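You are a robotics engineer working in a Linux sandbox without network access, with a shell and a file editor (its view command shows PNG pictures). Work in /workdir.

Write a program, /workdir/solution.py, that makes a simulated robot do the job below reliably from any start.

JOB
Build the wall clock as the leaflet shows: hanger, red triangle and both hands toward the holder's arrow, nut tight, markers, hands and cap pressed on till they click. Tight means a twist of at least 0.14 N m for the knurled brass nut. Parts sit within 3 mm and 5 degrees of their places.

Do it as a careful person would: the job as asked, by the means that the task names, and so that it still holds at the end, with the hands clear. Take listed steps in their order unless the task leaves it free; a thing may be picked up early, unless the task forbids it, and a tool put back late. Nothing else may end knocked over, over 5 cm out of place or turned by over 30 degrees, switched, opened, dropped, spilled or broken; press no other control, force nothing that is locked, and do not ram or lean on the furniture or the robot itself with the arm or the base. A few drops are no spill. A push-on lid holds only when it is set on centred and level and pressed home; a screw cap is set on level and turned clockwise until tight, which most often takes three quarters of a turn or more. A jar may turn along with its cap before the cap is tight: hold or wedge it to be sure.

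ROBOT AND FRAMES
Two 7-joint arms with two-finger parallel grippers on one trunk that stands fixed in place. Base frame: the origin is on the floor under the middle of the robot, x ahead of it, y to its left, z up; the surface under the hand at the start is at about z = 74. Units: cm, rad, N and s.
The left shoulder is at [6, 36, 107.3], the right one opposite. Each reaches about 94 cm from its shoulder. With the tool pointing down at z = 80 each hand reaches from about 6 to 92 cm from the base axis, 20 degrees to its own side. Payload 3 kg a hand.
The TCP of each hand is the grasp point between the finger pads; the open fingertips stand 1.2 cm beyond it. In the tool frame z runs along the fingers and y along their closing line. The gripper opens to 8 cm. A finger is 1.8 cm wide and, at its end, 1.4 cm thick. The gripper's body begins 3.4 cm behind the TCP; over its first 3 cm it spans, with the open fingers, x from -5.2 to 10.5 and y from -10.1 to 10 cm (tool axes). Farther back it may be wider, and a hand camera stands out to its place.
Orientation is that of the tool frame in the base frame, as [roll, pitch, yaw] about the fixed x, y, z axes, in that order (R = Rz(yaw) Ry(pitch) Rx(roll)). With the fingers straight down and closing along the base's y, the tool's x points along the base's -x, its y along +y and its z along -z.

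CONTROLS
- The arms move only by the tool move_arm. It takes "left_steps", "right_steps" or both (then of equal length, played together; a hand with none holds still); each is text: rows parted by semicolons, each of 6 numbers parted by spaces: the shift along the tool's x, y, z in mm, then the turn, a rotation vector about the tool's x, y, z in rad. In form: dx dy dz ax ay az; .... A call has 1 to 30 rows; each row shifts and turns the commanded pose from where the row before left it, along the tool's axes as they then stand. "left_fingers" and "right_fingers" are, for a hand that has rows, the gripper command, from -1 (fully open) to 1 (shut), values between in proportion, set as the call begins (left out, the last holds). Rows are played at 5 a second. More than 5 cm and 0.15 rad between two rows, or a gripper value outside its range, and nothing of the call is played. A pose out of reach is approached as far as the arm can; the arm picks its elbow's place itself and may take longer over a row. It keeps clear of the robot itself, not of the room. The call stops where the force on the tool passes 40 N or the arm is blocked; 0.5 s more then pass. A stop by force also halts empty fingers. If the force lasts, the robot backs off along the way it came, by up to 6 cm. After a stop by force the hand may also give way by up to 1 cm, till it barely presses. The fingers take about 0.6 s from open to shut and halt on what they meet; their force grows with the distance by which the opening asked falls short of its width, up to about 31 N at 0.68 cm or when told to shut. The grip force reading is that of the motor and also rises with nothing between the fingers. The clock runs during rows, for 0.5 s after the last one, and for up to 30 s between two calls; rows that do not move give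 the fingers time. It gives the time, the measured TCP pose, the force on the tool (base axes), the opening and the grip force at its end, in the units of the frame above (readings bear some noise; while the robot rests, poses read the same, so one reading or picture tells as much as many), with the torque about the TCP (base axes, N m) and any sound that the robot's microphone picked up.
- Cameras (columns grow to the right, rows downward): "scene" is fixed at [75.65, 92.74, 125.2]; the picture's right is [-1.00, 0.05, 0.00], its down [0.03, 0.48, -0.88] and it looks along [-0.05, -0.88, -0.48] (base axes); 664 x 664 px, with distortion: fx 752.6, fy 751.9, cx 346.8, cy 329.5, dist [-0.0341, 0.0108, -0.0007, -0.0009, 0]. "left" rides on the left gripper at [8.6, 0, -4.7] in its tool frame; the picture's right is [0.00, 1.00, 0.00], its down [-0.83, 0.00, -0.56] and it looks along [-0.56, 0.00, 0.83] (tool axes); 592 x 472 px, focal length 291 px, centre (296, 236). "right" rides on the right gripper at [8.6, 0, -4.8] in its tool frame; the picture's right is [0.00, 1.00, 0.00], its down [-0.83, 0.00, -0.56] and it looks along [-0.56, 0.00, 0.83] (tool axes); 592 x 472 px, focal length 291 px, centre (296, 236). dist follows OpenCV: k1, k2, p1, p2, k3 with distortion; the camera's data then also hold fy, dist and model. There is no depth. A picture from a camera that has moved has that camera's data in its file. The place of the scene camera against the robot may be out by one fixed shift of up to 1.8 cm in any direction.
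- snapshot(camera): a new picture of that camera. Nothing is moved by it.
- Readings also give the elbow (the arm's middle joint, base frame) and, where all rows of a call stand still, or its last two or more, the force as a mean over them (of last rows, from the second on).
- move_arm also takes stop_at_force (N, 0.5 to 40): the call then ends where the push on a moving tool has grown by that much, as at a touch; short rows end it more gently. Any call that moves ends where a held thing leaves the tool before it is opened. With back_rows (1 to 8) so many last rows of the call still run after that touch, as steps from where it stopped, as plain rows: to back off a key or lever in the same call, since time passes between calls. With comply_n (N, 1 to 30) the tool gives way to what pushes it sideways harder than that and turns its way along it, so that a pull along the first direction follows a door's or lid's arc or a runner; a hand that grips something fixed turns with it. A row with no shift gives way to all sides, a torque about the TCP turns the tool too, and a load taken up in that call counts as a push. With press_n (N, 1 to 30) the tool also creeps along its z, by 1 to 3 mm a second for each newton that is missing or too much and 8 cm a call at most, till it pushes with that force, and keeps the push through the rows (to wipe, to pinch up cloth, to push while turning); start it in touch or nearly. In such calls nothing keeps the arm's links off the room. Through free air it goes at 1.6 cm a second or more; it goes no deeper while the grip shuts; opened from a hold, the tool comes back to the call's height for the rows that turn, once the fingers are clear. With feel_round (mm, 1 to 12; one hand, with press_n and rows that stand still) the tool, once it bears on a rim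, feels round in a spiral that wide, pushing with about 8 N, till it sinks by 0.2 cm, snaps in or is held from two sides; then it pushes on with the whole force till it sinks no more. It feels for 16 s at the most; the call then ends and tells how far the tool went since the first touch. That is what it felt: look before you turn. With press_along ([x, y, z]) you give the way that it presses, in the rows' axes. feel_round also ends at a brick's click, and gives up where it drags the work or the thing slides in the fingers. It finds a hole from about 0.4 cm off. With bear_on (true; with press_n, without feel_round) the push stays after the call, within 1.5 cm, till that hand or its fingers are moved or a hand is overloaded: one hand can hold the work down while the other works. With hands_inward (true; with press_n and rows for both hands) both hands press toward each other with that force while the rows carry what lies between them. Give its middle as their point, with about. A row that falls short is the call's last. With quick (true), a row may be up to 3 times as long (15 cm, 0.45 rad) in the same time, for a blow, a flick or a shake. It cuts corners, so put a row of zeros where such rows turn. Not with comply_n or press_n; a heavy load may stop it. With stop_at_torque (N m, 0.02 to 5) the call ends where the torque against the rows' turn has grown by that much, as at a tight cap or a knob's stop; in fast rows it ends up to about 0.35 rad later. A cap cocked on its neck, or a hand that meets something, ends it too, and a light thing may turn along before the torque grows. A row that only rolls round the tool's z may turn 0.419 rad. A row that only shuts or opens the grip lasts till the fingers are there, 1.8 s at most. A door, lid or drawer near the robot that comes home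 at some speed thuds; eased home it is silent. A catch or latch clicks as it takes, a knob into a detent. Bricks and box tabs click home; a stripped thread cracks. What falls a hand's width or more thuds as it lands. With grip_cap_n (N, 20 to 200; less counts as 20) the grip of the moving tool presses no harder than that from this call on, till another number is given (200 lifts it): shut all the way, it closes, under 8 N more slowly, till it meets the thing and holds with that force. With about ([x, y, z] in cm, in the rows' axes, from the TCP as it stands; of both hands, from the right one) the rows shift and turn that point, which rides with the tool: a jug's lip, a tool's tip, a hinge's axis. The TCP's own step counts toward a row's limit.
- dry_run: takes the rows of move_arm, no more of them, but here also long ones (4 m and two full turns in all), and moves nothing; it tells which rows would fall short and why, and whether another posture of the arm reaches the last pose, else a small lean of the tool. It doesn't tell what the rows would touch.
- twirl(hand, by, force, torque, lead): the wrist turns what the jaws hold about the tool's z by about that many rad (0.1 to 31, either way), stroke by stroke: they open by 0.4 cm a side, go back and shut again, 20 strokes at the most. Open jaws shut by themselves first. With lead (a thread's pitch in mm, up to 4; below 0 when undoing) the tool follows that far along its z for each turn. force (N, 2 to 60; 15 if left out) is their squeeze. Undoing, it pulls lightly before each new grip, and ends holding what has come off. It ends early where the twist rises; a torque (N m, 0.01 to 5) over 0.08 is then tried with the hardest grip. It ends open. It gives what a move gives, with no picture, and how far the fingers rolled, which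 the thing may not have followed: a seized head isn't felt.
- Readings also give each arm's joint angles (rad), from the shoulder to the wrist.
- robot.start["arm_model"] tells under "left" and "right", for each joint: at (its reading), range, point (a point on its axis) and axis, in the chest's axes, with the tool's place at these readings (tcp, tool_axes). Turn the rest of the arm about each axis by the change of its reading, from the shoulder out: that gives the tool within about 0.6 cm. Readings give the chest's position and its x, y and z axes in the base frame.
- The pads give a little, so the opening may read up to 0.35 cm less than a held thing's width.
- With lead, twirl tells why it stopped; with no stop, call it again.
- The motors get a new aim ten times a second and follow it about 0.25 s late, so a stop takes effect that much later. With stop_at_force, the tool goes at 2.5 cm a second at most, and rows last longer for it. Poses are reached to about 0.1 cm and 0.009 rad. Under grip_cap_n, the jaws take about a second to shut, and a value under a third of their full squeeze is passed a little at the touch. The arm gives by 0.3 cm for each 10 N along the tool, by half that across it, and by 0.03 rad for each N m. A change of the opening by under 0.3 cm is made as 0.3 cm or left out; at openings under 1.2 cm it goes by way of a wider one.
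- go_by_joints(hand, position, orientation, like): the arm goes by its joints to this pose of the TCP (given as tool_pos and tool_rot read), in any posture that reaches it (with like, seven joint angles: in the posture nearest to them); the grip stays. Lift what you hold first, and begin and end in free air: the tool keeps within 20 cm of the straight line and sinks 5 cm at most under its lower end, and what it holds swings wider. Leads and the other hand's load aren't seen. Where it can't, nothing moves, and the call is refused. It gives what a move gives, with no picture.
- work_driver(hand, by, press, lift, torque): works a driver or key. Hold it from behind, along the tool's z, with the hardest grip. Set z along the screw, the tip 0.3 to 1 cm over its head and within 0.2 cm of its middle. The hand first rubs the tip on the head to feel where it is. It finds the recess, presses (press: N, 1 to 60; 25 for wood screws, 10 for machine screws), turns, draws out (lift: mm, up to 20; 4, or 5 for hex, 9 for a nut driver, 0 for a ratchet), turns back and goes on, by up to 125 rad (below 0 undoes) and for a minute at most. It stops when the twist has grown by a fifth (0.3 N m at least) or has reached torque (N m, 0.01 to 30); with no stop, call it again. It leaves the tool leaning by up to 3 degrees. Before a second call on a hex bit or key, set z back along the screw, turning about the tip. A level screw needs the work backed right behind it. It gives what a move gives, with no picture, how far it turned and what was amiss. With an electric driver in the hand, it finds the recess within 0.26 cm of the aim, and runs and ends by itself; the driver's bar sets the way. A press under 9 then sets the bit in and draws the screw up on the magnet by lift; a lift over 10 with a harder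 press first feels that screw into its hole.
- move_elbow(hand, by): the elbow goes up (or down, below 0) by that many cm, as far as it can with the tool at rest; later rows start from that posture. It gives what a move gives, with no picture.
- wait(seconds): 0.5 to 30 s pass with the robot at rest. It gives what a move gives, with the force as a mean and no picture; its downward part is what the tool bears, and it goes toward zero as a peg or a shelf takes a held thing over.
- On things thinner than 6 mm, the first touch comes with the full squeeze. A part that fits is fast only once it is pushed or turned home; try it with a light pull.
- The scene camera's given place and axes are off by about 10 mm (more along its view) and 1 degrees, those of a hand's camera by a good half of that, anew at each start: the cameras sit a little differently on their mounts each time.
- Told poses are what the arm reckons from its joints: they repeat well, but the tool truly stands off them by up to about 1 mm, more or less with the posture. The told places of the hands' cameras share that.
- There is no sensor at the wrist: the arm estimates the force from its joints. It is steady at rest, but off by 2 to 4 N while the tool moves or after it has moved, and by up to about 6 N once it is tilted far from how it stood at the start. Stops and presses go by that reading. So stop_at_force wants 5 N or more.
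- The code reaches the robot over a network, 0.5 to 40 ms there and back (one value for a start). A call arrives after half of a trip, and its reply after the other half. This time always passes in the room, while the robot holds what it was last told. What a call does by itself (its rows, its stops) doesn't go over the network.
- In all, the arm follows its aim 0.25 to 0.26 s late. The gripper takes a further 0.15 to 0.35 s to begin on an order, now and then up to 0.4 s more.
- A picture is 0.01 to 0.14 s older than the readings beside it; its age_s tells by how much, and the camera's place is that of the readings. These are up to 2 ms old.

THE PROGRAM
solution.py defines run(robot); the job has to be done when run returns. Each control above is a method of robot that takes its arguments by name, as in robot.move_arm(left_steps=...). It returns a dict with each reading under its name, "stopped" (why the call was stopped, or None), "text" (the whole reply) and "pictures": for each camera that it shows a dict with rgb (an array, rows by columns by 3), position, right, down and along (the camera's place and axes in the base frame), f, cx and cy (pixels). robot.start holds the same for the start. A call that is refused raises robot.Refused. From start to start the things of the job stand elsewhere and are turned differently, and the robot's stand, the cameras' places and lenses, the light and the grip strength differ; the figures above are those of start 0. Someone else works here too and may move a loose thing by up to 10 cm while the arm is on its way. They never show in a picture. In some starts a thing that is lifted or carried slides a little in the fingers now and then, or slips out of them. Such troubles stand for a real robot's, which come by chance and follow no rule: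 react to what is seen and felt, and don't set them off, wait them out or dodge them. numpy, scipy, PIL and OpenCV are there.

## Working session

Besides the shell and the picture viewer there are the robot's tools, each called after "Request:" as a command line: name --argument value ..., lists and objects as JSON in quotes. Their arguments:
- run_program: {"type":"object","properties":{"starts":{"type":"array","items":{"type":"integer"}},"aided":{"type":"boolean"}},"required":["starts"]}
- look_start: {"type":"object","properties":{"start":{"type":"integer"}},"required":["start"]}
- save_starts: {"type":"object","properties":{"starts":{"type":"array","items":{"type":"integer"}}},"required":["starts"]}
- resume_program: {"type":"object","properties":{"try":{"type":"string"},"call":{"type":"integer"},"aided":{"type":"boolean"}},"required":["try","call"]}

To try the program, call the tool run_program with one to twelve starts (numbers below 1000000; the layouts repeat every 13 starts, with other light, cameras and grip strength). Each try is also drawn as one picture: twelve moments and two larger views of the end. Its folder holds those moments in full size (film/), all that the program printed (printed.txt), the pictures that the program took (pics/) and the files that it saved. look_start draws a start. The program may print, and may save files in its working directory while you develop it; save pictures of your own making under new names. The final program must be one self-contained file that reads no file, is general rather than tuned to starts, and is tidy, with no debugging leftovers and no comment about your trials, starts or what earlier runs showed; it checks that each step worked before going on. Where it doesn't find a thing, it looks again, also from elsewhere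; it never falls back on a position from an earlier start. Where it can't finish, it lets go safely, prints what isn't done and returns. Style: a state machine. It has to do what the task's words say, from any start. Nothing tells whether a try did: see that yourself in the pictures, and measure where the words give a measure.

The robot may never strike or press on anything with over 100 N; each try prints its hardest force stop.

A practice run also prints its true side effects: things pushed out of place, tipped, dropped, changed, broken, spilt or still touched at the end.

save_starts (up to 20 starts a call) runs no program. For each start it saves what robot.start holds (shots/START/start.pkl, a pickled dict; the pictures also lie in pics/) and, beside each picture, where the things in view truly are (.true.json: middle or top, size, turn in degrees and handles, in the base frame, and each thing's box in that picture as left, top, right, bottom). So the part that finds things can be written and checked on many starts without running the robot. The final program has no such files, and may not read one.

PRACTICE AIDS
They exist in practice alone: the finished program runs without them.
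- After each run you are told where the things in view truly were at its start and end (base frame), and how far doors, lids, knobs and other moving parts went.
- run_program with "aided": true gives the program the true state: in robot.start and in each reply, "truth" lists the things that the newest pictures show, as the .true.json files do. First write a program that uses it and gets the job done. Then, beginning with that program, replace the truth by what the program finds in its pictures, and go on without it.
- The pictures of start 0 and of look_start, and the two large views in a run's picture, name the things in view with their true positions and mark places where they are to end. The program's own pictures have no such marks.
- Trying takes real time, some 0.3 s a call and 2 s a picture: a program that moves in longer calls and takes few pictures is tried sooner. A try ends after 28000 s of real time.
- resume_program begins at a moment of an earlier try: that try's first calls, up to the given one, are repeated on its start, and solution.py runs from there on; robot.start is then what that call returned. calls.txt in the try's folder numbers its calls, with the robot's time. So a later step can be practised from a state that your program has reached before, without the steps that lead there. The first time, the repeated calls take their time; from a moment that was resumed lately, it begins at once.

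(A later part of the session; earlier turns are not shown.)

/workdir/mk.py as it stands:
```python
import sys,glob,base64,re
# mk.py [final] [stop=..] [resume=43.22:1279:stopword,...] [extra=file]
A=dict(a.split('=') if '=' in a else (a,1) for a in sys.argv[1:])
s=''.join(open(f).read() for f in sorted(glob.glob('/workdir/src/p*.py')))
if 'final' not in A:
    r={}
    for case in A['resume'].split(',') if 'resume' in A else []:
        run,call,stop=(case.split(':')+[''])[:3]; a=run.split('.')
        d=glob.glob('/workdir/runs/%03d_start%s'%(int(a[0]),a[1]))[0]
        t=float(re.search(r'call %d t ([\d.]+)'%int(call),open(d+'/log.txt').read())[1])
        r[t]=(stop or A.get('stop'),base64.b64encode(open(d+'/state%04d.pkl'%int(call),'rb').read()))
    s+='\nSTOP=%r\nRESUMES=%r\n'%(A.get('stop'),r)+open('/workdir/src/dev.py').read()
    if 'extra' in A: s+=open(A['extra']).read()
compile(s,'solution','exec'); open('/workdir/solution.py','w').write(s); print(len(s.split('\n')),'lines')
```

```bash
cd /workdir && ls runs/072_start106/pics | wc -l; ls runs/072_start106/pics | tail -130 | grep png | tr '\n' ' '; cat tmp/cv.py; awk '{print}' runs/072_start106/calls.txt | sed -n '640,900p' | awk '{printf "%s:%s:%s ", $1,$2,substr($4,1,4)}'
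```

```text
624
722_right.png 726_left.png 728_left.png 730_left.png 736_right.png 738_right.png 746_right.png 748_right.png 753_right.png 759_right.png 761_right.png 767_right.png 769_right.png 774_right.png 777_right.png 779_right.png 785_right.png 787_right.png 792_right.png 795_left.png 858_right.png 860_right.png 866_right.png 868_right.png 871_right.png 873_right.png 875_right.png 877_right.png 879_right.png 881_right.png 883_right.png 885_right.png 887_right.png 889_right.png 891_right.png 893_right.png 895_right.png 901_right.png 907_left.png 909_left.png 915_left.png 917_left.png 921_left.png 923_left.png 925_left.png 927_left.png 929_left.png 931_left.png 933_left.png 935_left.png 941_left.png 945_right.png 947_right.png 965_right.png 967_right.png 970_right.png 972_right.png 974_right.png 976_right.png 978_right.png 980_right.png 982_right.png 984_right.png 986_right.png 998_right.png # cv.py run cols S r x y z views... : crops about a place, with the last fit overlaid unless suffix n
exec(open('/workdir/tmp/h.py').read())
run,cols,S,r=sys.argv[1],int(sys.argv[2]),float(sys.argv[3]),int(sys.argv[4]); P=np.array(sys.argv[5:8],float)
try: F=fits(run)
except Exception: F=[]
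ims=[]
for a in sys.argv[8:]:
    n=int(a.rstrip('nm')); v=ld(run,n)
    it=[(s,p) for ns,who,s,p in F if n in ns][-1:]
    ims.append(draw(v,[] if a[-1] in 'nm' else it,crop=(P,r) if r else None,S=S,mask=a[-1]=='m'))
save(ims,cols)
640:1106.4:snap 641:1108.2:move 642:1110.5:move 643:1111.8:move 644:1111.8:dry_ 645:1116.6:move 646:1116.6:snap 647:1118.0:move 648:1118.0:snap 649:1119.2:move 650:1121.5:move 651:1123.1:move 652:1124.4:move 653:1124.4:snap 654:1125.9:dry_ 655:1128.8:move 656:1128.8:snap 657:1130.4:move 658:1130.4:snap 659:1132.4:move 660:1134.9:move 661:1136.2:move 662:1136.3:dry_ 663:1139.1:move 664:1141.0:move 665:1144.3:move 666:1144.4:snap 667:1147.9:go_b 668:1149.4:move 669:1154.6:move 670:1154.6:snap 671:1161.7:move 672:1161.7:snap 673:1165.2:move 674:1165.2:snap 675:1172.9:move 676:1172.9:dry_ 677:1172.9:dry_ 678:1172.9:dry_ 679:1178.5:move 680:1178.5:snap 681:1180.0:move 682:1180.1:snap 683:1181.6:move 684:1183.2:move 685:1185.7:move 686:1187.0:move 687:1187.1:dry_ 688:1187.1:dry_ 689:1191.9:move 690:1191.9:snap 691:1193.3:move 692:1193.3:snap 693:1194.5:move 694:1197.0:move 695:1198.5:move 696:1199.8:move 697:1199.9:snap 698:1203.8:move 699:1207.7:go_b 700:1207.7:dry_ 701:1210.1:move 702:1210.1:snap 703:1211.6:move 704:1211.7:snap 705:1213.4:move 706:1216.0:move 707:1217.3:move 708:1217.3:dry_ 709:1222.5:move 710:1222.5:snap 711:1223.9:move 712:1223.9:snap 713:1225.1:move 714:1227.4:move 715:1229.2:move 716:1230.5:move 717:1230.5:snap 718:1232.2:dry_ 719:1235.1:move 720:1235.1:snap 721:1236.5:move 722:1236.5:snap 723:1238.3:move 724:1240.8:move 725:1242.1:move 726:1242.2:dry_ 727:1248.3:move 728:1248.3:snap 729:1249.8:move 730:1249.8:snap 731:1251.0:move 732:1253.3:move 733:1255.0:move 734:1256.4:move 735:1256.4:snap 736:1262.6:move 737:1267.5:move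 738:1267.5:snap 739:1269.7:move 740:1273.1:move 741:1274.3:move 742:1275.4:move 743:1276.5:move 744:1277.7:move 745:1278.8:move 746:1280.5:move 747:1284.2:move 748:1285.3:move 749:1286.4:move 750:1287.6:move 751:1288.7:move 752:1289.8:move 753:1291.5:move 754:1294.8:move 755:1296.0:move 756:1297.1:move 757:1298.2:move 758:1299.4:move 759:1300.5:move 760:1302.6:move 761:1305.5:move 762:1306.6:move 763:1307.7:move 764:1308.8:move 765:1310.0:move 766:1311.1:move 767:1312.2:move 768:1314.0:move 769:1317.3:move 770:1318.4:move 771:1319.5:move 772:1320.7:move 773:1321.8:move 774:1322.9:move 775:1324.1:move 776:1326.0:move 777:1329.4:move 778:1330.5:move 779:1331.7:move 780:1332.8:move 781:1333.9:move 782:1335.0:move 783:1336.8:move 784:1340.0:move 785:1341.1:move 786:1342.2:move 787:1343.4:move 788:1344.5:move 789:1345.6:move 790:1347.5:move 791:1351.0:move 792:1352.1:move 793:1353.2:move 794:1354.4:move 795:1355.5:move 796:1361.1:move 797:1361.1:dry_ 798:1366.7:move 799:1366.7:snap 800:1368.0:move 801:1368.1:snap 802:1369.8:move 803:1372.3:move 804:1373.7:move 805:1373.7:dry_ 806:1378.0:move 807:1378.1:snap 808:1379.8:move 809:1379.9:snap 810:1381.3:move 811:1386.2:move 812:1386.2:snap 813:1387.6:move 814:1387.6:snap 815:1389.0:move 816:1389.0:snap 817:1390.4:move 818:1390.4:snap 819:1391.7:move 820:1391.8:snap 821:1393.1:move 822:1393.1:snap 823:1394.5:move 824:1394.5:snap 825:1395.9:move 826:1396.0:snap 827:1397.3:move 828:1397.3:snap 829:1398.7:move 830:1398.7:snap 831:1400.1:move 832:1400.2:snap 833:1401.5:move 834:1401.5:snap 835:1402.9:move 836:1402.9:snap 837:1404.3:move 838:1405.5:move 839:1406.6:move 840:1408.3:move 841:1409.8:move 842:1409.9:snap 843:1411.9:move 844:1418.7:move 845:1418.7:dry_ 846:1423.4:move 847:1423.4:snap 848:1424.8:move 849:1424.8:snap 850:1426.8:move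 851:1429.3:move 852:1430.6:move 853:1430.7:dry_ 854:1432.4:move 855:1432.4:snap 856:1434.0:move 857:1434.1:snap 858:1435.5:move 859:1439.5:move 860:1446.2:move 861:1446.2:snap 862:1447.5:move 863:1447.6:snap 864:1449.0:move 865:1449.0:snap 866:1450.5:move 867:1450.5:snap 868:1451.9:move 869:1451.9:snap 870:1453.3:move 871:1453.3:snap 872:1454.7:move 873:1454.7:snap 874:1456.1:move 875:1456.1:snap 876:1457.6:move 877:1458.7:move 878:1459.8:move 879:1461.6:move 880:1463.1:move 881:1463.1:snap 882:1468.9:move 883:1468.9:dry_ 884:1474.7:move 885:1474.7:snap 886:1476.0:move 887:1476.1:snap 888:1478.0:move 889:1480.6:move 890:1481.9:move 891:1482.0:dry_ 892:1488.6:move 893:1493.1:move 894:1494.2:move 895:1494.4:dry_ 896:1496.3:move 897:1497.4:move 898:1497.5:dry_ 899:1498.5:move 900:1499.6:move 
```

View /workdir/runs/072_start106/film.png

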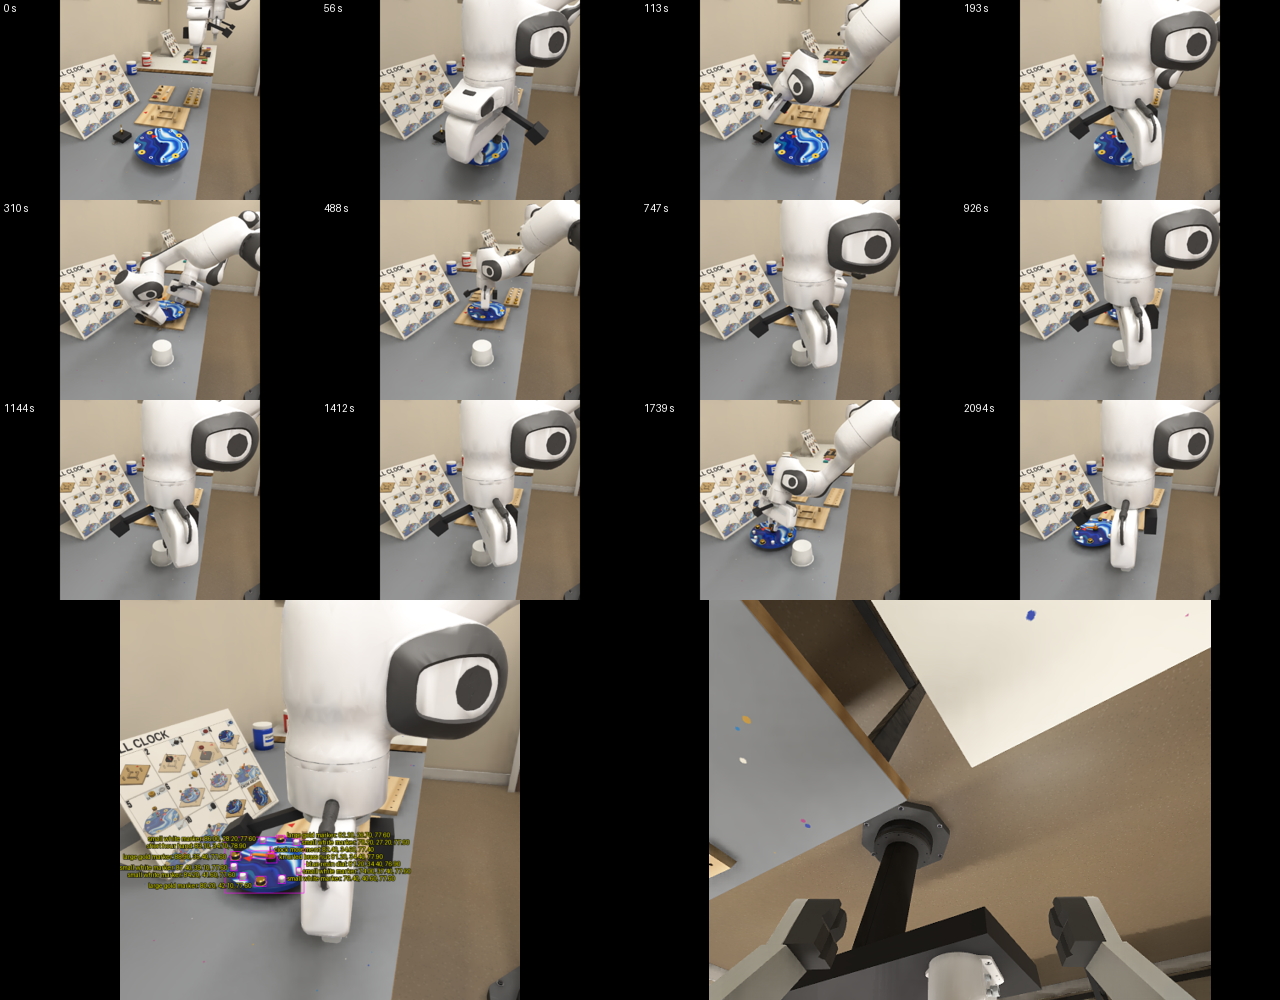

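```bash
cd /workdir && cat tmp/h.py; ls runs/072_start106/pics | grep png | sort -n | tail -130 | tr '\n' ' '; awk '$4!="dry_run"{n++; if ($4=="snapshot" && $1>790 && $1<1000) printf "%s->%d ", $1, n}' runs/072_start106/calls.txt; cat src/dev.py
```

```text
import glob,pickle,sys,time,types
import numpy as np, cv2
np.set_printoptions(precision=3,suppress=True,linewidth=170)
NF=globals().get('NF',9)
SRC=''.join(open(f).read() for f in sorted(glob.glob('/workdir/src/p*.py'))[:NF])
exec(compile(SRC,'clock','exec'))
def old(f,white=None,mount=np.zeros(6)):
    d=pickle.load(open(f,'rb')); h=d['cam']; L=d['last']
    if white is None: white=table_colour(d['pic']['rgb'])
    v=View(d['pic'],None,L[h+'_opening'],white,mount); v.truth={t['name']:t for t in d.get('truth',[])}; v.white=white; v.d=d
    return v
def draw(v,items,crop=None,S=2,mask=False,gain=1.):
    im=np.clip(v.rgb*130*gain,0,255)
    if mask: im=im*(0.6+.4*v.free[...,None])+[0,60,0]*(1-v.free[...,None])
    im=cv2.resize(im.astype(np.uint8),None,fx=S,fy=S,interpolation=cv2.INTER_CUBIC)
    for sh,p in items:
        _,px,_=visible_outline(v,sh,p)
        for q in px: cv2.circle(im,tuple(np.round(((q+.5)*S-.5)*4).astype(int)),4,(0,255,0),-1,cv2.LINE_AA,2)
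    if crop is not None:
        c=(v.project(crop[0][:3])*S).astype(int); r=int(crop[1]*S); im=cv2.copyMakeBorder(im,2000,2000,2000,2000,0)[2000+c[1]-r:2000+c[1]+r,2000+c[0]-r:2000+c[0]+r]
    return im
def save(ims,cols,f='/workdir/tmp/a.png'):
    H=max(i.shape[0] for i in ims);W=max(i.shape[1] for i in ims); rows=(len(ims)+cols-1)//cols
    M=np.zeros((rows*H,cols*W,3),np.uint8)
    for k,i in enumerate(ims): M[k//cols*H:k//cols*H+i.shape[0],k%cols*W:k%cols*W+i.shape[1]]=i
    cv2.imwrite(f,M[...,::-1])
def rdir(run):
    a=str(run).split('.'); return sorted(glob.glob('/workdir/runs/%03d_%s'%(int(a[0]),'start'+a[1] if a[1:] else '*')))[0]
def ld(run,n):
    d=pickle.load(open(rdir(run)+'/v%03d.pkl'%n,'rb'))
    v=View.__new__(View); v.__dict__.update(d); v.rgb=cv2.imdecode(d['rgb'],1)[...,::-1].astype(np.float32)/v.white; v.offset=(v.told_eye-v.hand[:3])@hand_axes(*v.hand[3:]); v.free=v._beside_fingers(); return v
def fits(run):
    out=[]
    for ns,who,sd,p in pickle.load(open(rdir(run)+'/fits.pkl','rb')):
        s=Shape(); s.__dict__.update(sd); out.append((ns,who,s,p))
    return out
def deg(p): return np.r_[p[:3],np.degrees(p[3:])]
def pfit(views,make,par,pose,spread,pspread,reach=(3,2,1.5,1.5),frozen=False):
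    """fit shape parameters as well"""
    par=np.array(par,float); pose=np.array(pose,float); sp=np.r_[spread,pspread]; lo=sp>0; x0=np.r_[pose,par]; x=x0.copy()
    for r in reach:
        S=[]; sh=make(*x[6:])
        for v in views:
            axes=thing_axes(x[:6]); eye=(v.eye-x[:3])@axes
            pts,tan=sh.outline(eye); px,n=v.across(on(x[:6],pts),tan@axes.T); ok=v.sees(px)
            e,f=v.edges(px,n,r,sh.tint); S.append((v,eye,ok&f,e,n,len(pts)))
        def res(c):
            x[lo]=x0[lo]+c*sp[lo]; sh=make(*x[6:]); o=[]
            for v,eye,ok,e,n,L in S:
                pts,_=sh.outline(eye)
                o.append(((v.project(on(x[:6],pts))-e)*n).sum(1)[ok] if len(pts)==L else np.zeros(ok.sum()))
            return np.r_[softened(np.concatenate(o),0.7),c]
        R=least_squares(res,(x-x0)[lo]/sp[lo]); m=res(R.x)
    return x[:6],x[6:],np.sqrt((m**2).mean()),len(m)
def state(run,call=None,view=None):
    """the pickled job at a call (or the last one before a view was taken)"""
    import io,re
    if view is not None:
        for l in open(rdir(run)+'/log.txt'):
            m=re.match(r'STATE.* call (\d+)',l)
            if m: call=int(m[1])
            if 'LOOK v%03d'%view in l: break
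    class U(pickle.Unpickler):
        def persistent_load(s,i):
            if i[0]=='part': return [p for p in globals().values() if isinstance(p,(Part,Tray)) and p.name==i[1]][0]
            return State[i[1]] if i[0]=='state' else globals()[i[1]]
    return U(open(rdir(run)+'/state%04d.pkl'%call,'rb')).load()[2]
792_right.png 795_left.png 858_right.png 860_right.png 866_right.png 868_right.png 871_right.png 873_right.png 875_right.png 877_right.png 879_right.png 881_right.png 883_right.png 885_right.png 887_right.png 889_right.png 891_right.png 893_right.png 895_right.png 901_right.png 907_left.png 909_left.png 915_left.png 917_left.png 921_left.png 923_left.png 925_left.png 927_left.png 929_left.png 931_left.png 933_left.png 935_left.png 941_left.png 945_right.png 947_right.png 965_right.png 967_right.png 970_right.png 972_right.png 974_right.png 976_right.png 978_right.png 980_right.png 982_right.png 984_right.png 986_right.png 998_right.png 1000_right.png 1018_right.png 1020_right.png 1024_right.png 1026_right.png 1028_right.png 1030_right.png 1032_right.png 1034_right.png 1036_right.png 1038_right.png 1040_right.png 1046_right.png 1051_left.png 1054_left.png 1068_left.png 1070_left.png 1074_left.png 1076_left.png 1078_left.png 1080_left.png 1082_left.png 1084_left.png 1086_left.png 1088_left.png 1090_left.png 1092_left.png 1099_left.png 1102_left.png 1104_left.png 1119_left.png 1121_left.png 1127_left.png 1129_left.png 1131_left.png 1133_left.png 1135_left.png 1137_left.png 1139_left.png 1141_left.png 1143_left.png 1148_left.png 1152_left.png 1154_left.png 1166_left.png 1168_left.png 1173_left.png 1175_left.png 1177_left.png 1179_left.png 1181_left.png 1183_left.png 1185_left.png 1190_left.png 1193_left.png 1195_left.png 1210_right.png 1214_left.png 1216_left.png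 1218_left.png 1220_left.png 1222_left.png 1224_left.png 1226_left.png 1228_left.png 1231_left.png 1233_left.png 1235_left.png 1238_right.png 1241_left.png 1243_left.png 1246_right.png 1248_right.png 1251_left.png 1253_left.png 1255_left.png 1257_left.png 1260_left.png 1262_left.png 1265_right.png 1268_right.png 1271_left.png 1273_left.png 799->754 801->756 807->761 809->763 812->766 814->768 816->770 818->772 820->774 822->776 824->778 826->780 828->782 830->784 832->786 834->788 836->790 842->796 847->800 849->802 855->807 857->809 861->813 863->815 865->817 867->819 869->821 871->823 873->825 875->827 881->833 885->836 887->838 904->851 906->853 909->856 911->858 913->860 915->862 917->864 919->866 921->868 923->870 925->872 937->881 939->883 956->898 958->900 962->904 964->906 966->908 968->910 970->912 972->914 974->916 976->918 978->920 984->926 989->930 991->932 

# ============================================================ development harness
import pickle, base64, traceback, sys
np.set_printoptions(precision=2, suppress=True, linewidth=200)
_LOG = open('log.txt', 'w')
_N = {'calls': 0, 'pics': 0, 'truth': None}
_print = print
_SEEN = {}
VERBOSE = False
def HOOK(job, name): return None
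def log(*a):
    _LOG.write(' '.join(str(x) for x in a) + '\n'); _LOG.flush()
def print(*a):
    log('PRINT', *a); _print(*[str(x)[:150] for x in a])
def _deg(p): return np.r_[p[:3], np.degrees(p[3:])]
class _Robot:
    def __init__(s, r): s.r = r; s.start = r.start; s.Refused = r.Refused; s.last = r.start
    def move_arm(s, **k):
        r = s.r.move_arm(**k); _N['calls'] += 1; s.last = r
        o = {a: (np.round(b, 2) if not isinstance(b, str) else b) for a, b in k.items() if not a.endswith('steps') and a != 'press_along'}
        for h in ('left', 'right'):
            if h + '_steps' in k:
                log('   #%d' % _N['calls'], h[0], k[h + '_steps'].count(';') + 1, np.array(r[h + '_tool_pos']) - 74 * UP, 'F', np.array(r[h + '_wrist_force']), 'tz', r[h + '_wrist_torque'][2], 'op', r[h + '_opening'], r[h + '_grasp_force'],
                    *['%s=%s' % (a.replace('_fingers', ''), b) for a, b in o.items()], *(['STOP ' + r['stopped'][:130]] if r['stopped'] else []), *(['HEARD ' + str(r['heard'])] if r.get('heard') else []),
                    *[str(v) for a, v in r.items() if 'first touch' in a], *(['Q', np.round(r[h + '_joint angles'], 1)] if abs(r[h + '_joint angles'][2]) > 1 or 'short' in r['text'] else []), *['SHORT ' + l[:110] for l in r['text'].split('\n') if 'short' in l][:1])
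        return r
    def snapshot(s, **k):
        r = s.r.snapshot(**k); _N['calls'] += 1; _N['truth'] = r.get('truth'); return r
    def __getattr__(s, n):
        def f(**k):
            _N['calls'] += 1
            try: r = getattr(s.r, n)(**k)
            except s.Refused as e: log('   REFUSED', n, str(e)[:200]); raise
            log('   #%d' % _N['calls'], n, r['text'][:170] if n == 'dry_run' else (r['stopped'], k['hand'], np.round(r[k['hand'] + '_joint angles'], 1))); return r
        return f
_follow = Link.follow
def follow(self, paths, *a, **k):
    r = _follow(self, paths, *a, **k)
    if len(paths) == 1 and k.get('step', 9) < 0.9:
        for arm, ps in paths.items(): log('      err', _deg(arm.pose - ps[-1]))
    return r
Link.follow = follow
_look = Arm.look
def look(self):
    v = _look(self); _N['pics'] += 1; v.n = _N['pics']
    d = dict(v.__dict__); d['rgb'] = np.round(v.rgb * v.white).astype(np.uint8); d['truth'] = _N['truth']; d.pop('free')
    ok, d['rgb'] = cv2.imencode('.png', d['rgb'][..., ::-1])
    pickle.dump(d, open('v%03d.pkl' % v.n, 'wb'))
    log('   LOOK v%03d' % v.n, self.side, _deg(v.hand))
    for t in _N['truth'] or []:
        L = _SEEN.setdefault(t['name'], [])
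        if not any(np.linalg.norm(np.subtract(c, t['centre'])) < 0.6 for c in L):
            if v.n > 23 or L and 'marker' not in t['name']: log('   MOVED', t['name'], t['centre'], t['yaw'], t['tilt'])
            L.append(t['centre'])
    return v
Arm.look = look
_fit = fit
_FITS = []
def fit(views, shape, pose, spread, *a, **k):
    p, s = _fit(views, shape, pose, spread, *a, **k)
    who = sys._getframe(1).f_code.co_name
    _FITS.append(([v.n for v in views], who, shape.__dict__, p))
    t = ''
    if _N['truth']:
        T = min(_N['truth'], key=lambda t: gap(t['centre'], p))
        if gap(T['centre'], p) < 1.5: t = 'T %s %s %s %s' % (T['name'].split()[-1], T['centre'], T['yaw'], T['tilt'])
    if who != 'measure':
        log('   FIT', who, [v.n for v in views], _deg(p), 'd', _deg(p - pose), '%.2f' % s, t)
    return p, s
def _T(p):
    if not _N['truth']: return ''
    T = min(_N['truth'], key=lambda t: gap(t['centre'], p))
    return 'T %s %s %s %s' % (T['name'].split()[-1], T['centre'], T['yaw'], T['tilt']) if gap(T['centre'], p) < 2.5 else ''
_measure = measure
def measure(views, part, pose):
    p, s = _measure(views, part, pose); log('   MEAS', [v.n for v in views], _deg(p), 'd', _deg(p - pose), '%.2f' % s, _T(p)); return p, s
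_scan = scan
def scan(views, part, poses, radius):
    p, s = _scan(views, part, poses, radius); who = sys._getframe(1).f_code.co_name
    if who != 'find_stock' and (radius < 3 or s > 0.15): log('   SCAN', who, [v.n for v in views], _deg(p), '%.2f' % s, _T(p))
    return p, s
_choose = choose_grasp
def choose_grasp(room, arms, part, pose, seats, tried):
    import time; t = time.process_time()
    g = _choose(room, arms, part, pose, seats, tried)
    if g is None: log('   GRASP none'); return g
    log('   GRASP', g.hold.arm.side, _deg(g.hand), 'lean after %.2f' % g.hold.lean, 'w', g.hold.width, g.opening, g.way, 'cpu %.1f' % (time.process_time() - t)); return g
_cal = calibrate
def calibrate(*a):
    m, h, s = _cal(*a); log('   CAL', _deg(m), _deg(h), '%.2f' % s); return m, h, s
def _wrap(name):
    f = getattr(Job, name)
    def g(self):
        log('STATE', name, self.step.name, 'call', _N['calls'], 't', self.link.reply['t'])
        r, rep = self.link.robot, self.link.reply
        self.link.robot = None; self.link.reply = {k: v for k, v in rep.items() if k not in ('pictures', 'truth', 'arm_model')}
        import io
        class P(pickle.Pickler):
            def persistent_id(s, o):
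                if isinstance(o, (Part, Tray)): return ('part', o.name)
                if isinstance(o, State): return ('state', o.name)
                if isinstance(o, type) and o.__name__ in ('Job', 'Arm', 'Link', 'Hold', 'Step', 'Bench', 'Cradle', 'Grasp'): return ('cls', o.__name__)
        b = io.BytesIO()
        try:
            P(b).dump((name, dict(_N, truth=None), self)); open('state%04d.pkl' % _N['calls'], 'wb').write(b.getvalue())
        except Exception as e: log('nopickle', e)
        self.link.robot, self.link.reply = r, rep
        if _N['calls'] > 2400: log('PRINT LIMIT'); return State.DONE
        if STOP and STOP in name + ' ' + self.step.name: return State.DONE
        try: return HOOK(self, name) or f(self)
        except (ValueError, cv2.error): log('PRINT Error', traceback.format_exc()); raise
    setattr(Job, name, g)
for _s in State:
    if _s.value not in ('done', 'next_step'): _wrap(_s.value)
def run(robot):
    import io
    r = _Robot(robot)
    try:
        if RESUMES and robot.start['t'] > 1:
            global STOP
            STOP, RESUME = RESUMES[min(RESUMES, key=lambda t: abs(t - robot.start['t']))]
            class U(pickle.Unpickler):
                def persistent_load(s, i):
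                    if i[0] == 'part': return [p for p in globals().values() if isinstance(p, (Part, Tray)) and p.name == i[1]][0]
                    return State[i[1]] if i[0] == 'state' else globals()[i[1]]
            name, n, job = U(io.BytesIO(base64.b64decode(RESUME))).load()
            _N.update(n); fresh = Job(r)
            for k, v in fresh.__dict__.items(): job.__dict__.setdefault(k, v)
            job.link.robot = r; job.run(State(name))
        else: Job(r).run()
    except Exception:
        log(traceback.format_exc()); _print(traceback.format_exc()[-600:])
    pickle.dump(_FITS, open('fits.pkl', 'wb'))
```

```bash
cd /workdir && cat > tmp/pp.py <<'E'
import sys,cv2,glob,numpy as np
d=sys.argv[1]; cols=int(sys.argv[2]); x0,y0,x1,y1=map(int,sys.argv[3].split(',')); S=float(sys.argv[4])
ims=[]
for n in sys.argv[5:]:
    f=glob.glob(f'runs/{d}/pics/{int(n):03d}_*.png')[0]
    im=cv2.resize(cv2.imread(f)[y0:y1,x0:x1],None,fx=S,fy=S,interpolation=cv2.INTER_CUBIC)
    cv2.putText(im,n,(4,16),0,.6,(0,255,255),2); ims.append(im)
H,W=ims[0].shape[:2]; rows=(len(ims)+cols-1)//cols
M=np.zeros((rows*H,cols*W,3),np.uint8)
for k,i in enumerate(ims): M[k//cols*H:k//cols*H+H,k%cols*W:k%cols*W+W]=i
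cv2.imwrite('tmp/a.png',M)
E
python tmp/pp.py 072_start106 4 176,130,416,370 1.5 858 860 866 868 871 873 875 881 887 893 895 901
```

```text
(no output)
```

View /workdir/tmp/a.png

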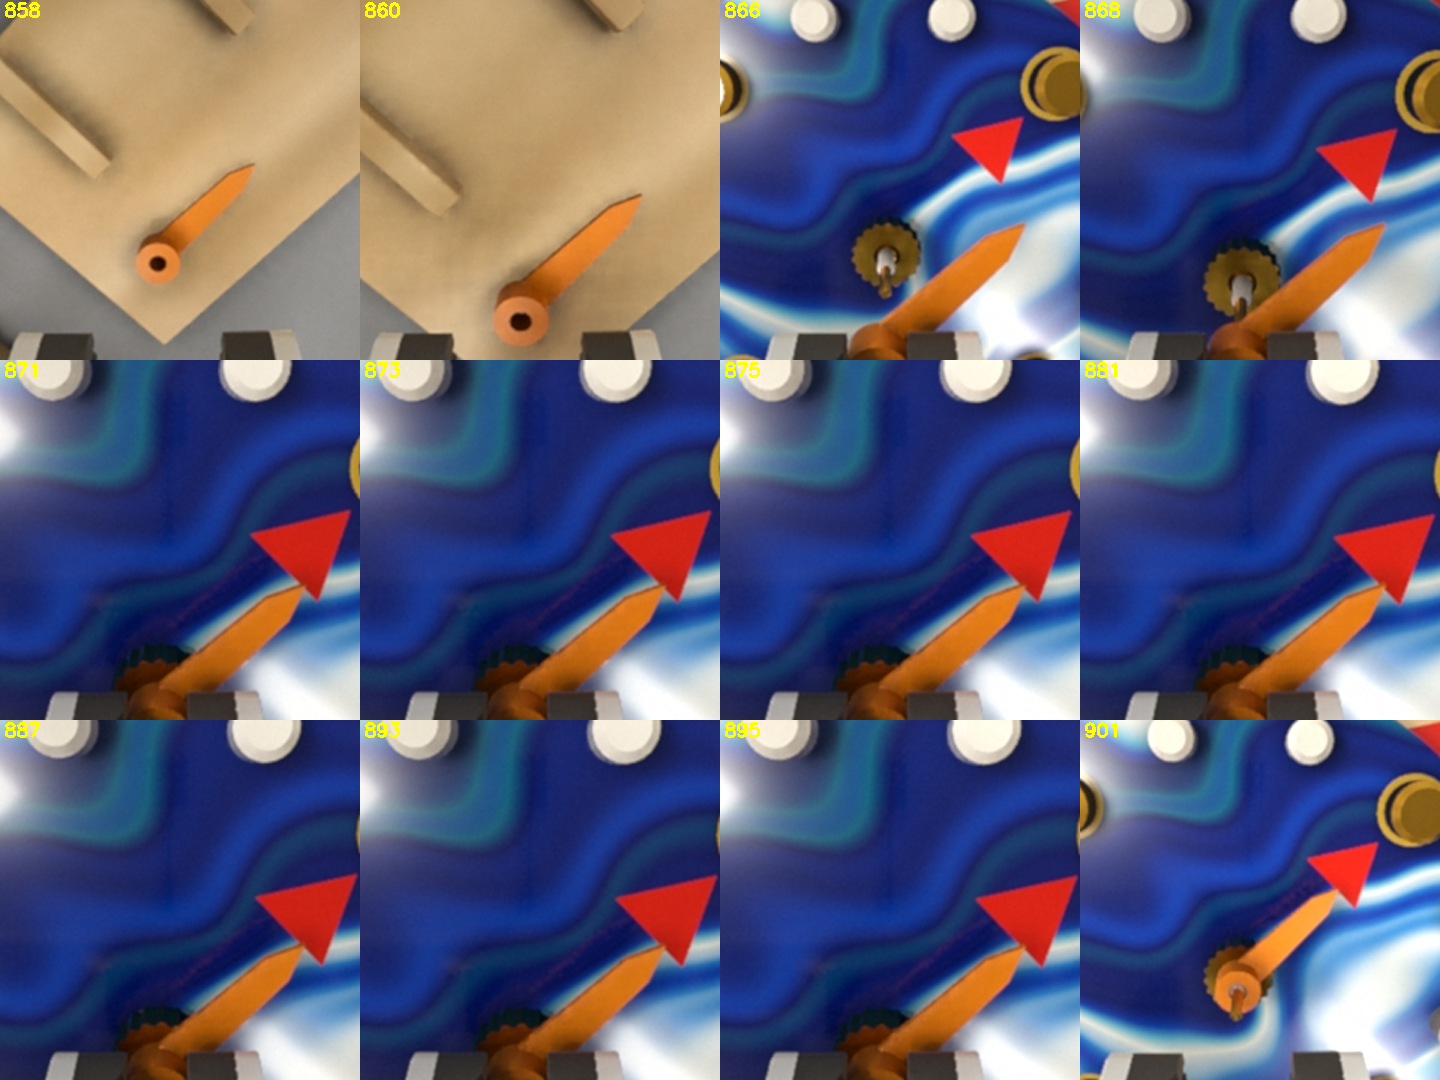

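```bash
cd /workdir && python mk.py && tail -3 solution.py
```

```text
2450 lines
    except Exception:
        log(traceback.format_exc()); _print(traceback.format_exc()[-600:])
    pickle.dump(_FITS, open('fits.pkl', 'wb'))
```

Request:
run_program --starts '[106,111]' --aided true

```text
start 106: the program ran to its end; ended at 4462 s after 1619 calls; force stops 2, the hardest at 40 N; side effects: none; picture: runs/073_start106/film.png
truly, at the start (base frame, cm): clock movement middle [86.8, 37.9, 77.4], turned -18.0 degrees; red rubber spacer middle [84.8, -3.5, 75.8], turned -88.0 degrees; blue resin dial middle [66.9, 44.7, 80.5], turned -129.0 degrees; steel washer middle [85.0, -9.5, 75.7], turned -88.0 degrees; knurled brass nut middle [85.2, -15.5, 75.2], turned -88.0 degrees; large gold marker middle [60.4, -0.5, 75.6], turned -91.0 degrees; large gold marker middle [60.3, -4.7, 75.6], turned -91.0 degrees; large gold marker middle [64.8, -0.6, 75.6], turned -91.0 degrees; large gold marker middle [64.7, -4.8, 75.6], turned -91.0 degrees; small white marker middle [60.3, -8.9, 75.6], turned -91.0 degrees; small white marker middle [60.2, -13.1, 75.6], turned -91.0 degrees; small white marker middle [60.1, -17.3, 75.6], turned -91.0 degrees; small white marker middle [60.0, -21.5, 75.6], turned -91.0 degrees; small white marker middle [64.7, -9.0, 75.6], turned -91.0 degrees; small white marker middle [64.6, -13.2, 75.6], turned -91.0 degrees; small white marker middle [64.5, -17.4, 75.6], turned -91.0 degrees
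truly, at the end (base frame, cm): clock movement middle [74.2, 15.0, 78.3], turned -90.0 degrees; blue resin dial middle [66.9, 44.7, 80.5], turned -129.0 degrees; steel washer middle [85.0, -9.5, 75.7], turned -88.0 degrees; knurled brass nut middle [85.2, -15.5, 75.2], turned -88.0 degrees; large gold marker middle [60.4, -0.5, 75.6], turned -91.0 degrees; large gold marker middle [60.3, -4.7, 75.6], turned -91.0 degrees; large gold marker middle [64.8, -0.6, 75.6], turned -91.0 degrees; large gold marker middle [64.7, -4.8, 75.6], turned -91.0 degrees; small white marker middle [60.3, -8.9, 75.6], turned -91.0 degrees; small white marker middle [60.2, -13.1, 75.6], turned -91.0 degrees; small white marker middle [60.1, -17.3, 75.6], turned -91.0 degrees; small white marker middle [60.0, -21.5, 75.6], turned -91.0 degrees; small white marker middle [64.7, -9.0, 75.6], turned -91.0 degrees; small white marker middle [64.6, -13.2, 75.6], turned -91.0 degrees; small white marker middle [64.5, -17.4, 75.6], turned -91.0 degrees; short hour hand middle [79.4, -4.5, 75.2], turned -178.0 degrees
red spacer: the right arm was stopped: stopped in row 10 (right hand): the held thing left the tool; the commanded pose is now the measured one
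red spacer: the red spacer is no longer where it was
red spacer: the red spacer is no longer where it was
not done: red spacer, dial, washer, nut, running the nut down, aligning the dial, tightening the nut, gold marker, gold marker, gold marker, gold mark

start 111: the program ran to its end; ended at 1251 s after 787 calls; force stops 0; side effects: none; picture: runs/073_start111/film.png
truly, at the start (base frame, cm): clock movement middle [85.5, 40.0, 77.4], turned -2.0 degrees; red rubber spacer middle [85.2, -5.8, 75.8], turned -86.0 degrees; blue resin dial middle [68.3, 45.7, 80.5], turned -63.0 degrees; steel washer middle [85.5, -11.8, 75.7], turned -86.0 degrees; knurled brass nut middle [85.9, -17.8, 75.2], turned -86.0 degrees; large gold marker middle [66.3, -3.9, 75.6], turned -93.0 degrees; large gold marker middle [66.0, -8.1, 75.6], turned -93.0 degrees; large gold marker middle [70.7, -4.2, 75.6], turned -93.0 degrees; large gold marker middle [70.4, -8.4, 75.6], turned -93.0 degrees; small white marker middle [65.8, -12.3, 75.6], turned -93.0 degrees; small white marker middle [65.6, -16.5, 75.6], turned -93.0 degrees; small white marker middle [65.3, -20.7, 75.6], turned -93.0 degrees; small white marker middle [65.1, -24.9, 75.6], turned -93.0 degrees; small white marker middle [70.2, -12.6, 75.6], turned -93.0 degrees; small white marker middle [70.0, -16.7, 75.6], turned -93.0 degrees; small white marker middle [69.7, -20.9, 75.6], turned -93.0 degrees
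truly, at the end (base frame, cm): blue resin dial middle [73.0, 14.9, 77.8], turned -90.0 degrees; knurled brass nut middle [73.0, 14.9, 78.9], turned -112.0 degrees; large gold marker middle [80.8, 14.8, 78.5], turned -59.0 degrees; large gold marker middle [72.9, 7.1, 78.5], turned -86.0 degrees; large gold marker middle [73.1, 22.7, 78.5], turned -55.0 degrees; large gold marker middle [65.2, 14.9, 78.5], turned -77.0 degrees; small white marker middle [79.8, 18.7, 78.5], turned -72.0 degrees; small white marker middle [79.7, 10.9, 78.5], turned -63.0 degrees; small white marker middle [76.8, 8.1, 78.5], turned -72.0 degrees; small white marker middle [66.3, 18.8, 78.5], turned -60.0 degrees; small white marker middle [76.9, 21.6, 78.5], turned -69.0 degrees; small white marker middle [69.1, 21.6, 78.5], turned -61.0 degrees; small white marker middle [69.0, 8.1, 78.5], turned -68.0 degrees; small white marker middle [66.2, 11.0, 78.5], turned -66.0 degrees; short hour hand middle [74.9, 14.9, 79.8], turned -91.0 degrees; long minute hand middle [75.9, 14.9, 80.7], turned -90.0 degrees
the clock is built
```

```bash
cd /workdir && grep -n "STATE\|PRINT\|MOVED" runs/073_start106/log.txt | cut -c1-150 | head -70; cat runs/073_start106/printed.txt | cut -c1-150 | head -30
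```

```text
1:STATE calibrate finding the holder call 0 t 0.0
55:STATE survey finding the parts call 49 t 88.3
60:STATE find_part movement call 51 t 94.5
89:STATE pick_part movement call 64 t 117.8
100:STATE carry_part movement call 71 t 134.6
104:   MOVED clock movement [74.2, 15.1, 80.9] -90.0 0
111:   MOVED clock movement [74.2, 15.0, 79.6] -89.0 0
117:STATE fit_part movement call 77 t 142.3
132:STATE check_movement movement call 85 t 153.5
135:   MOVED clock movement [74.2, 15.0, 78.3] -90.0 0
139:STATE find_part red spacer call 89 t 160.6
143:STATE pick_part red spacer call 91 t 166.8
154:STATE carry_part red spacer call 98 t 179.4
157:PRINT red spacer: the right arm was stopped: stopped in row 10 (right hand): the held thing left the tool; the commanded pose is now the measured 
158:STATE recover red spacer call 100 t 182.0
160:STATE find_part red spacer call 101 t 183.9
163:   MOVED red rubber spacer [75.5, 5.4, 75.1] -114.0 0
183:STATE drag_part red spacer call 111 t 210.2
193:STATE find_part red spacer call 118 t 240.2
197:   MOVED red rubber spacer [74.7, 5.9, 75.1] -114.0 0
217:STATE drag_part red spacer call 129 t 274.9
227:STATE find_part red spacer call 136 t 306.7
231:   MOVED red rubber spacer [73.6, 5.8, 75.1] -114.0 0
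251:STATE drag_part red spacer call 147 t 339.3
261:STATE find_part red spacer call 154 t 373.0
265:   MOVED red rubber spacer [72.5, 5.8, 75.1] -114.0 0
285:STATE drag_part red spacer call 165 t 405.0
295:STATE find_part red spacer call 172 t 438.8
370:STATE drag_part red spacer call 211 t 540.4
380:STATE find_part red spacer call 218 t 574.8
384:   MOVED red rubber spacer [71.7, 5.6, 75.1] -115.0 0
404:STATE drag_part red spacer call 229 t 607.0
414:STATE find_part red spacer call 236 t 641.2
488:STATE drag_part red spacer call 275 t 738.6
498:STATE find_part red spacer call 282 t 773.0
561:STATE drag_part red spacer call 317 t 864.0
571:STATE find_part red spacer call 324 t 896.5
629:STATE drag_part red spacer call 355 t 977.8
639:STATE find_part red spacer call 362 t 1010.6
776:STATE drag_part red spacer call 450 t 1251.7
787:STATE find_part red spacer call 458 t 1292.8
845:STATE drag_part red spacer call 488 t 1369.3
855:STATE find_part red spacer call 495 t 1397.5
993:STATE drag_part red spacer call 583 t 1614.7
1003:STATE find_part red spacer call 590 t 1647.9
1141:STATE drag_part red spacer call 678 t 1867.7
1151:STATE find_part red spacer call 685 t 1901.4
1282:STATE drag_part red spacer call 768 t 2116.6
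1292:STATE find_part red spacer call 775 t 2152.2
1296:   MOVED red rubber spacer [73.0, 5.4, 75.1] -116.0 0
1444:STATE drag_part red spacer call 866 t 2388.4
1455:STATE find_part red spacer call 874 t 2421.6
1585:STATE drag_part red spacer call 956 t 2631.6
1595:STATE find_part red spacer call 963 t 2663.3
1730:STATE drag_part red spacer call 1050 t 2888.3
1740:STATE find_part red spacer call 1057 t 2921.1
1890:STATE drag_part red spacer call 1149 t 3153.0
1900:STATE find_part red spacer call 1156 t 3185.7
2035:STATE drag_part red spacer call 1243 t 3410.2
2045:STATE find_part red spacer call 1250 t 3444.5
2178:STATE drag_part red spacer call 1333 t 3657.1
2188:STATE find_part red spacer call 1340 t 3689.8
2338:STATE drag_part red spacer call 1432 t 3928.3
2348:STATE find_part red spacer call 1439 t 3963.4
2474:STATE pick_part red spacer call 1517 t 4175.3
2479:PRINT red spacer: the red spacer is no longer where it was
2480:STATE recover red spacer call 1519 t 4181.8
2481:STATE find_part red spacer call 1519 t 4181.8
2501:STATE pick_part red spacer call 1531 t 4209.9
2506:PRINT red spacer: the red spacer is no longer where it was
red spacer: the right arm was stopped: stopped in row 10 (right hand): the held thing left the tool; the commanded pose is now the measured one
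red spacer: the red spacer is no longer where it was
red spacer: the red spacer is no longer where it was
not done: red spacer, dial, washer, nut, running the nut down, aligning the dial, tightening the nut, gold marker, gold marker, gold marker, gold mark
```

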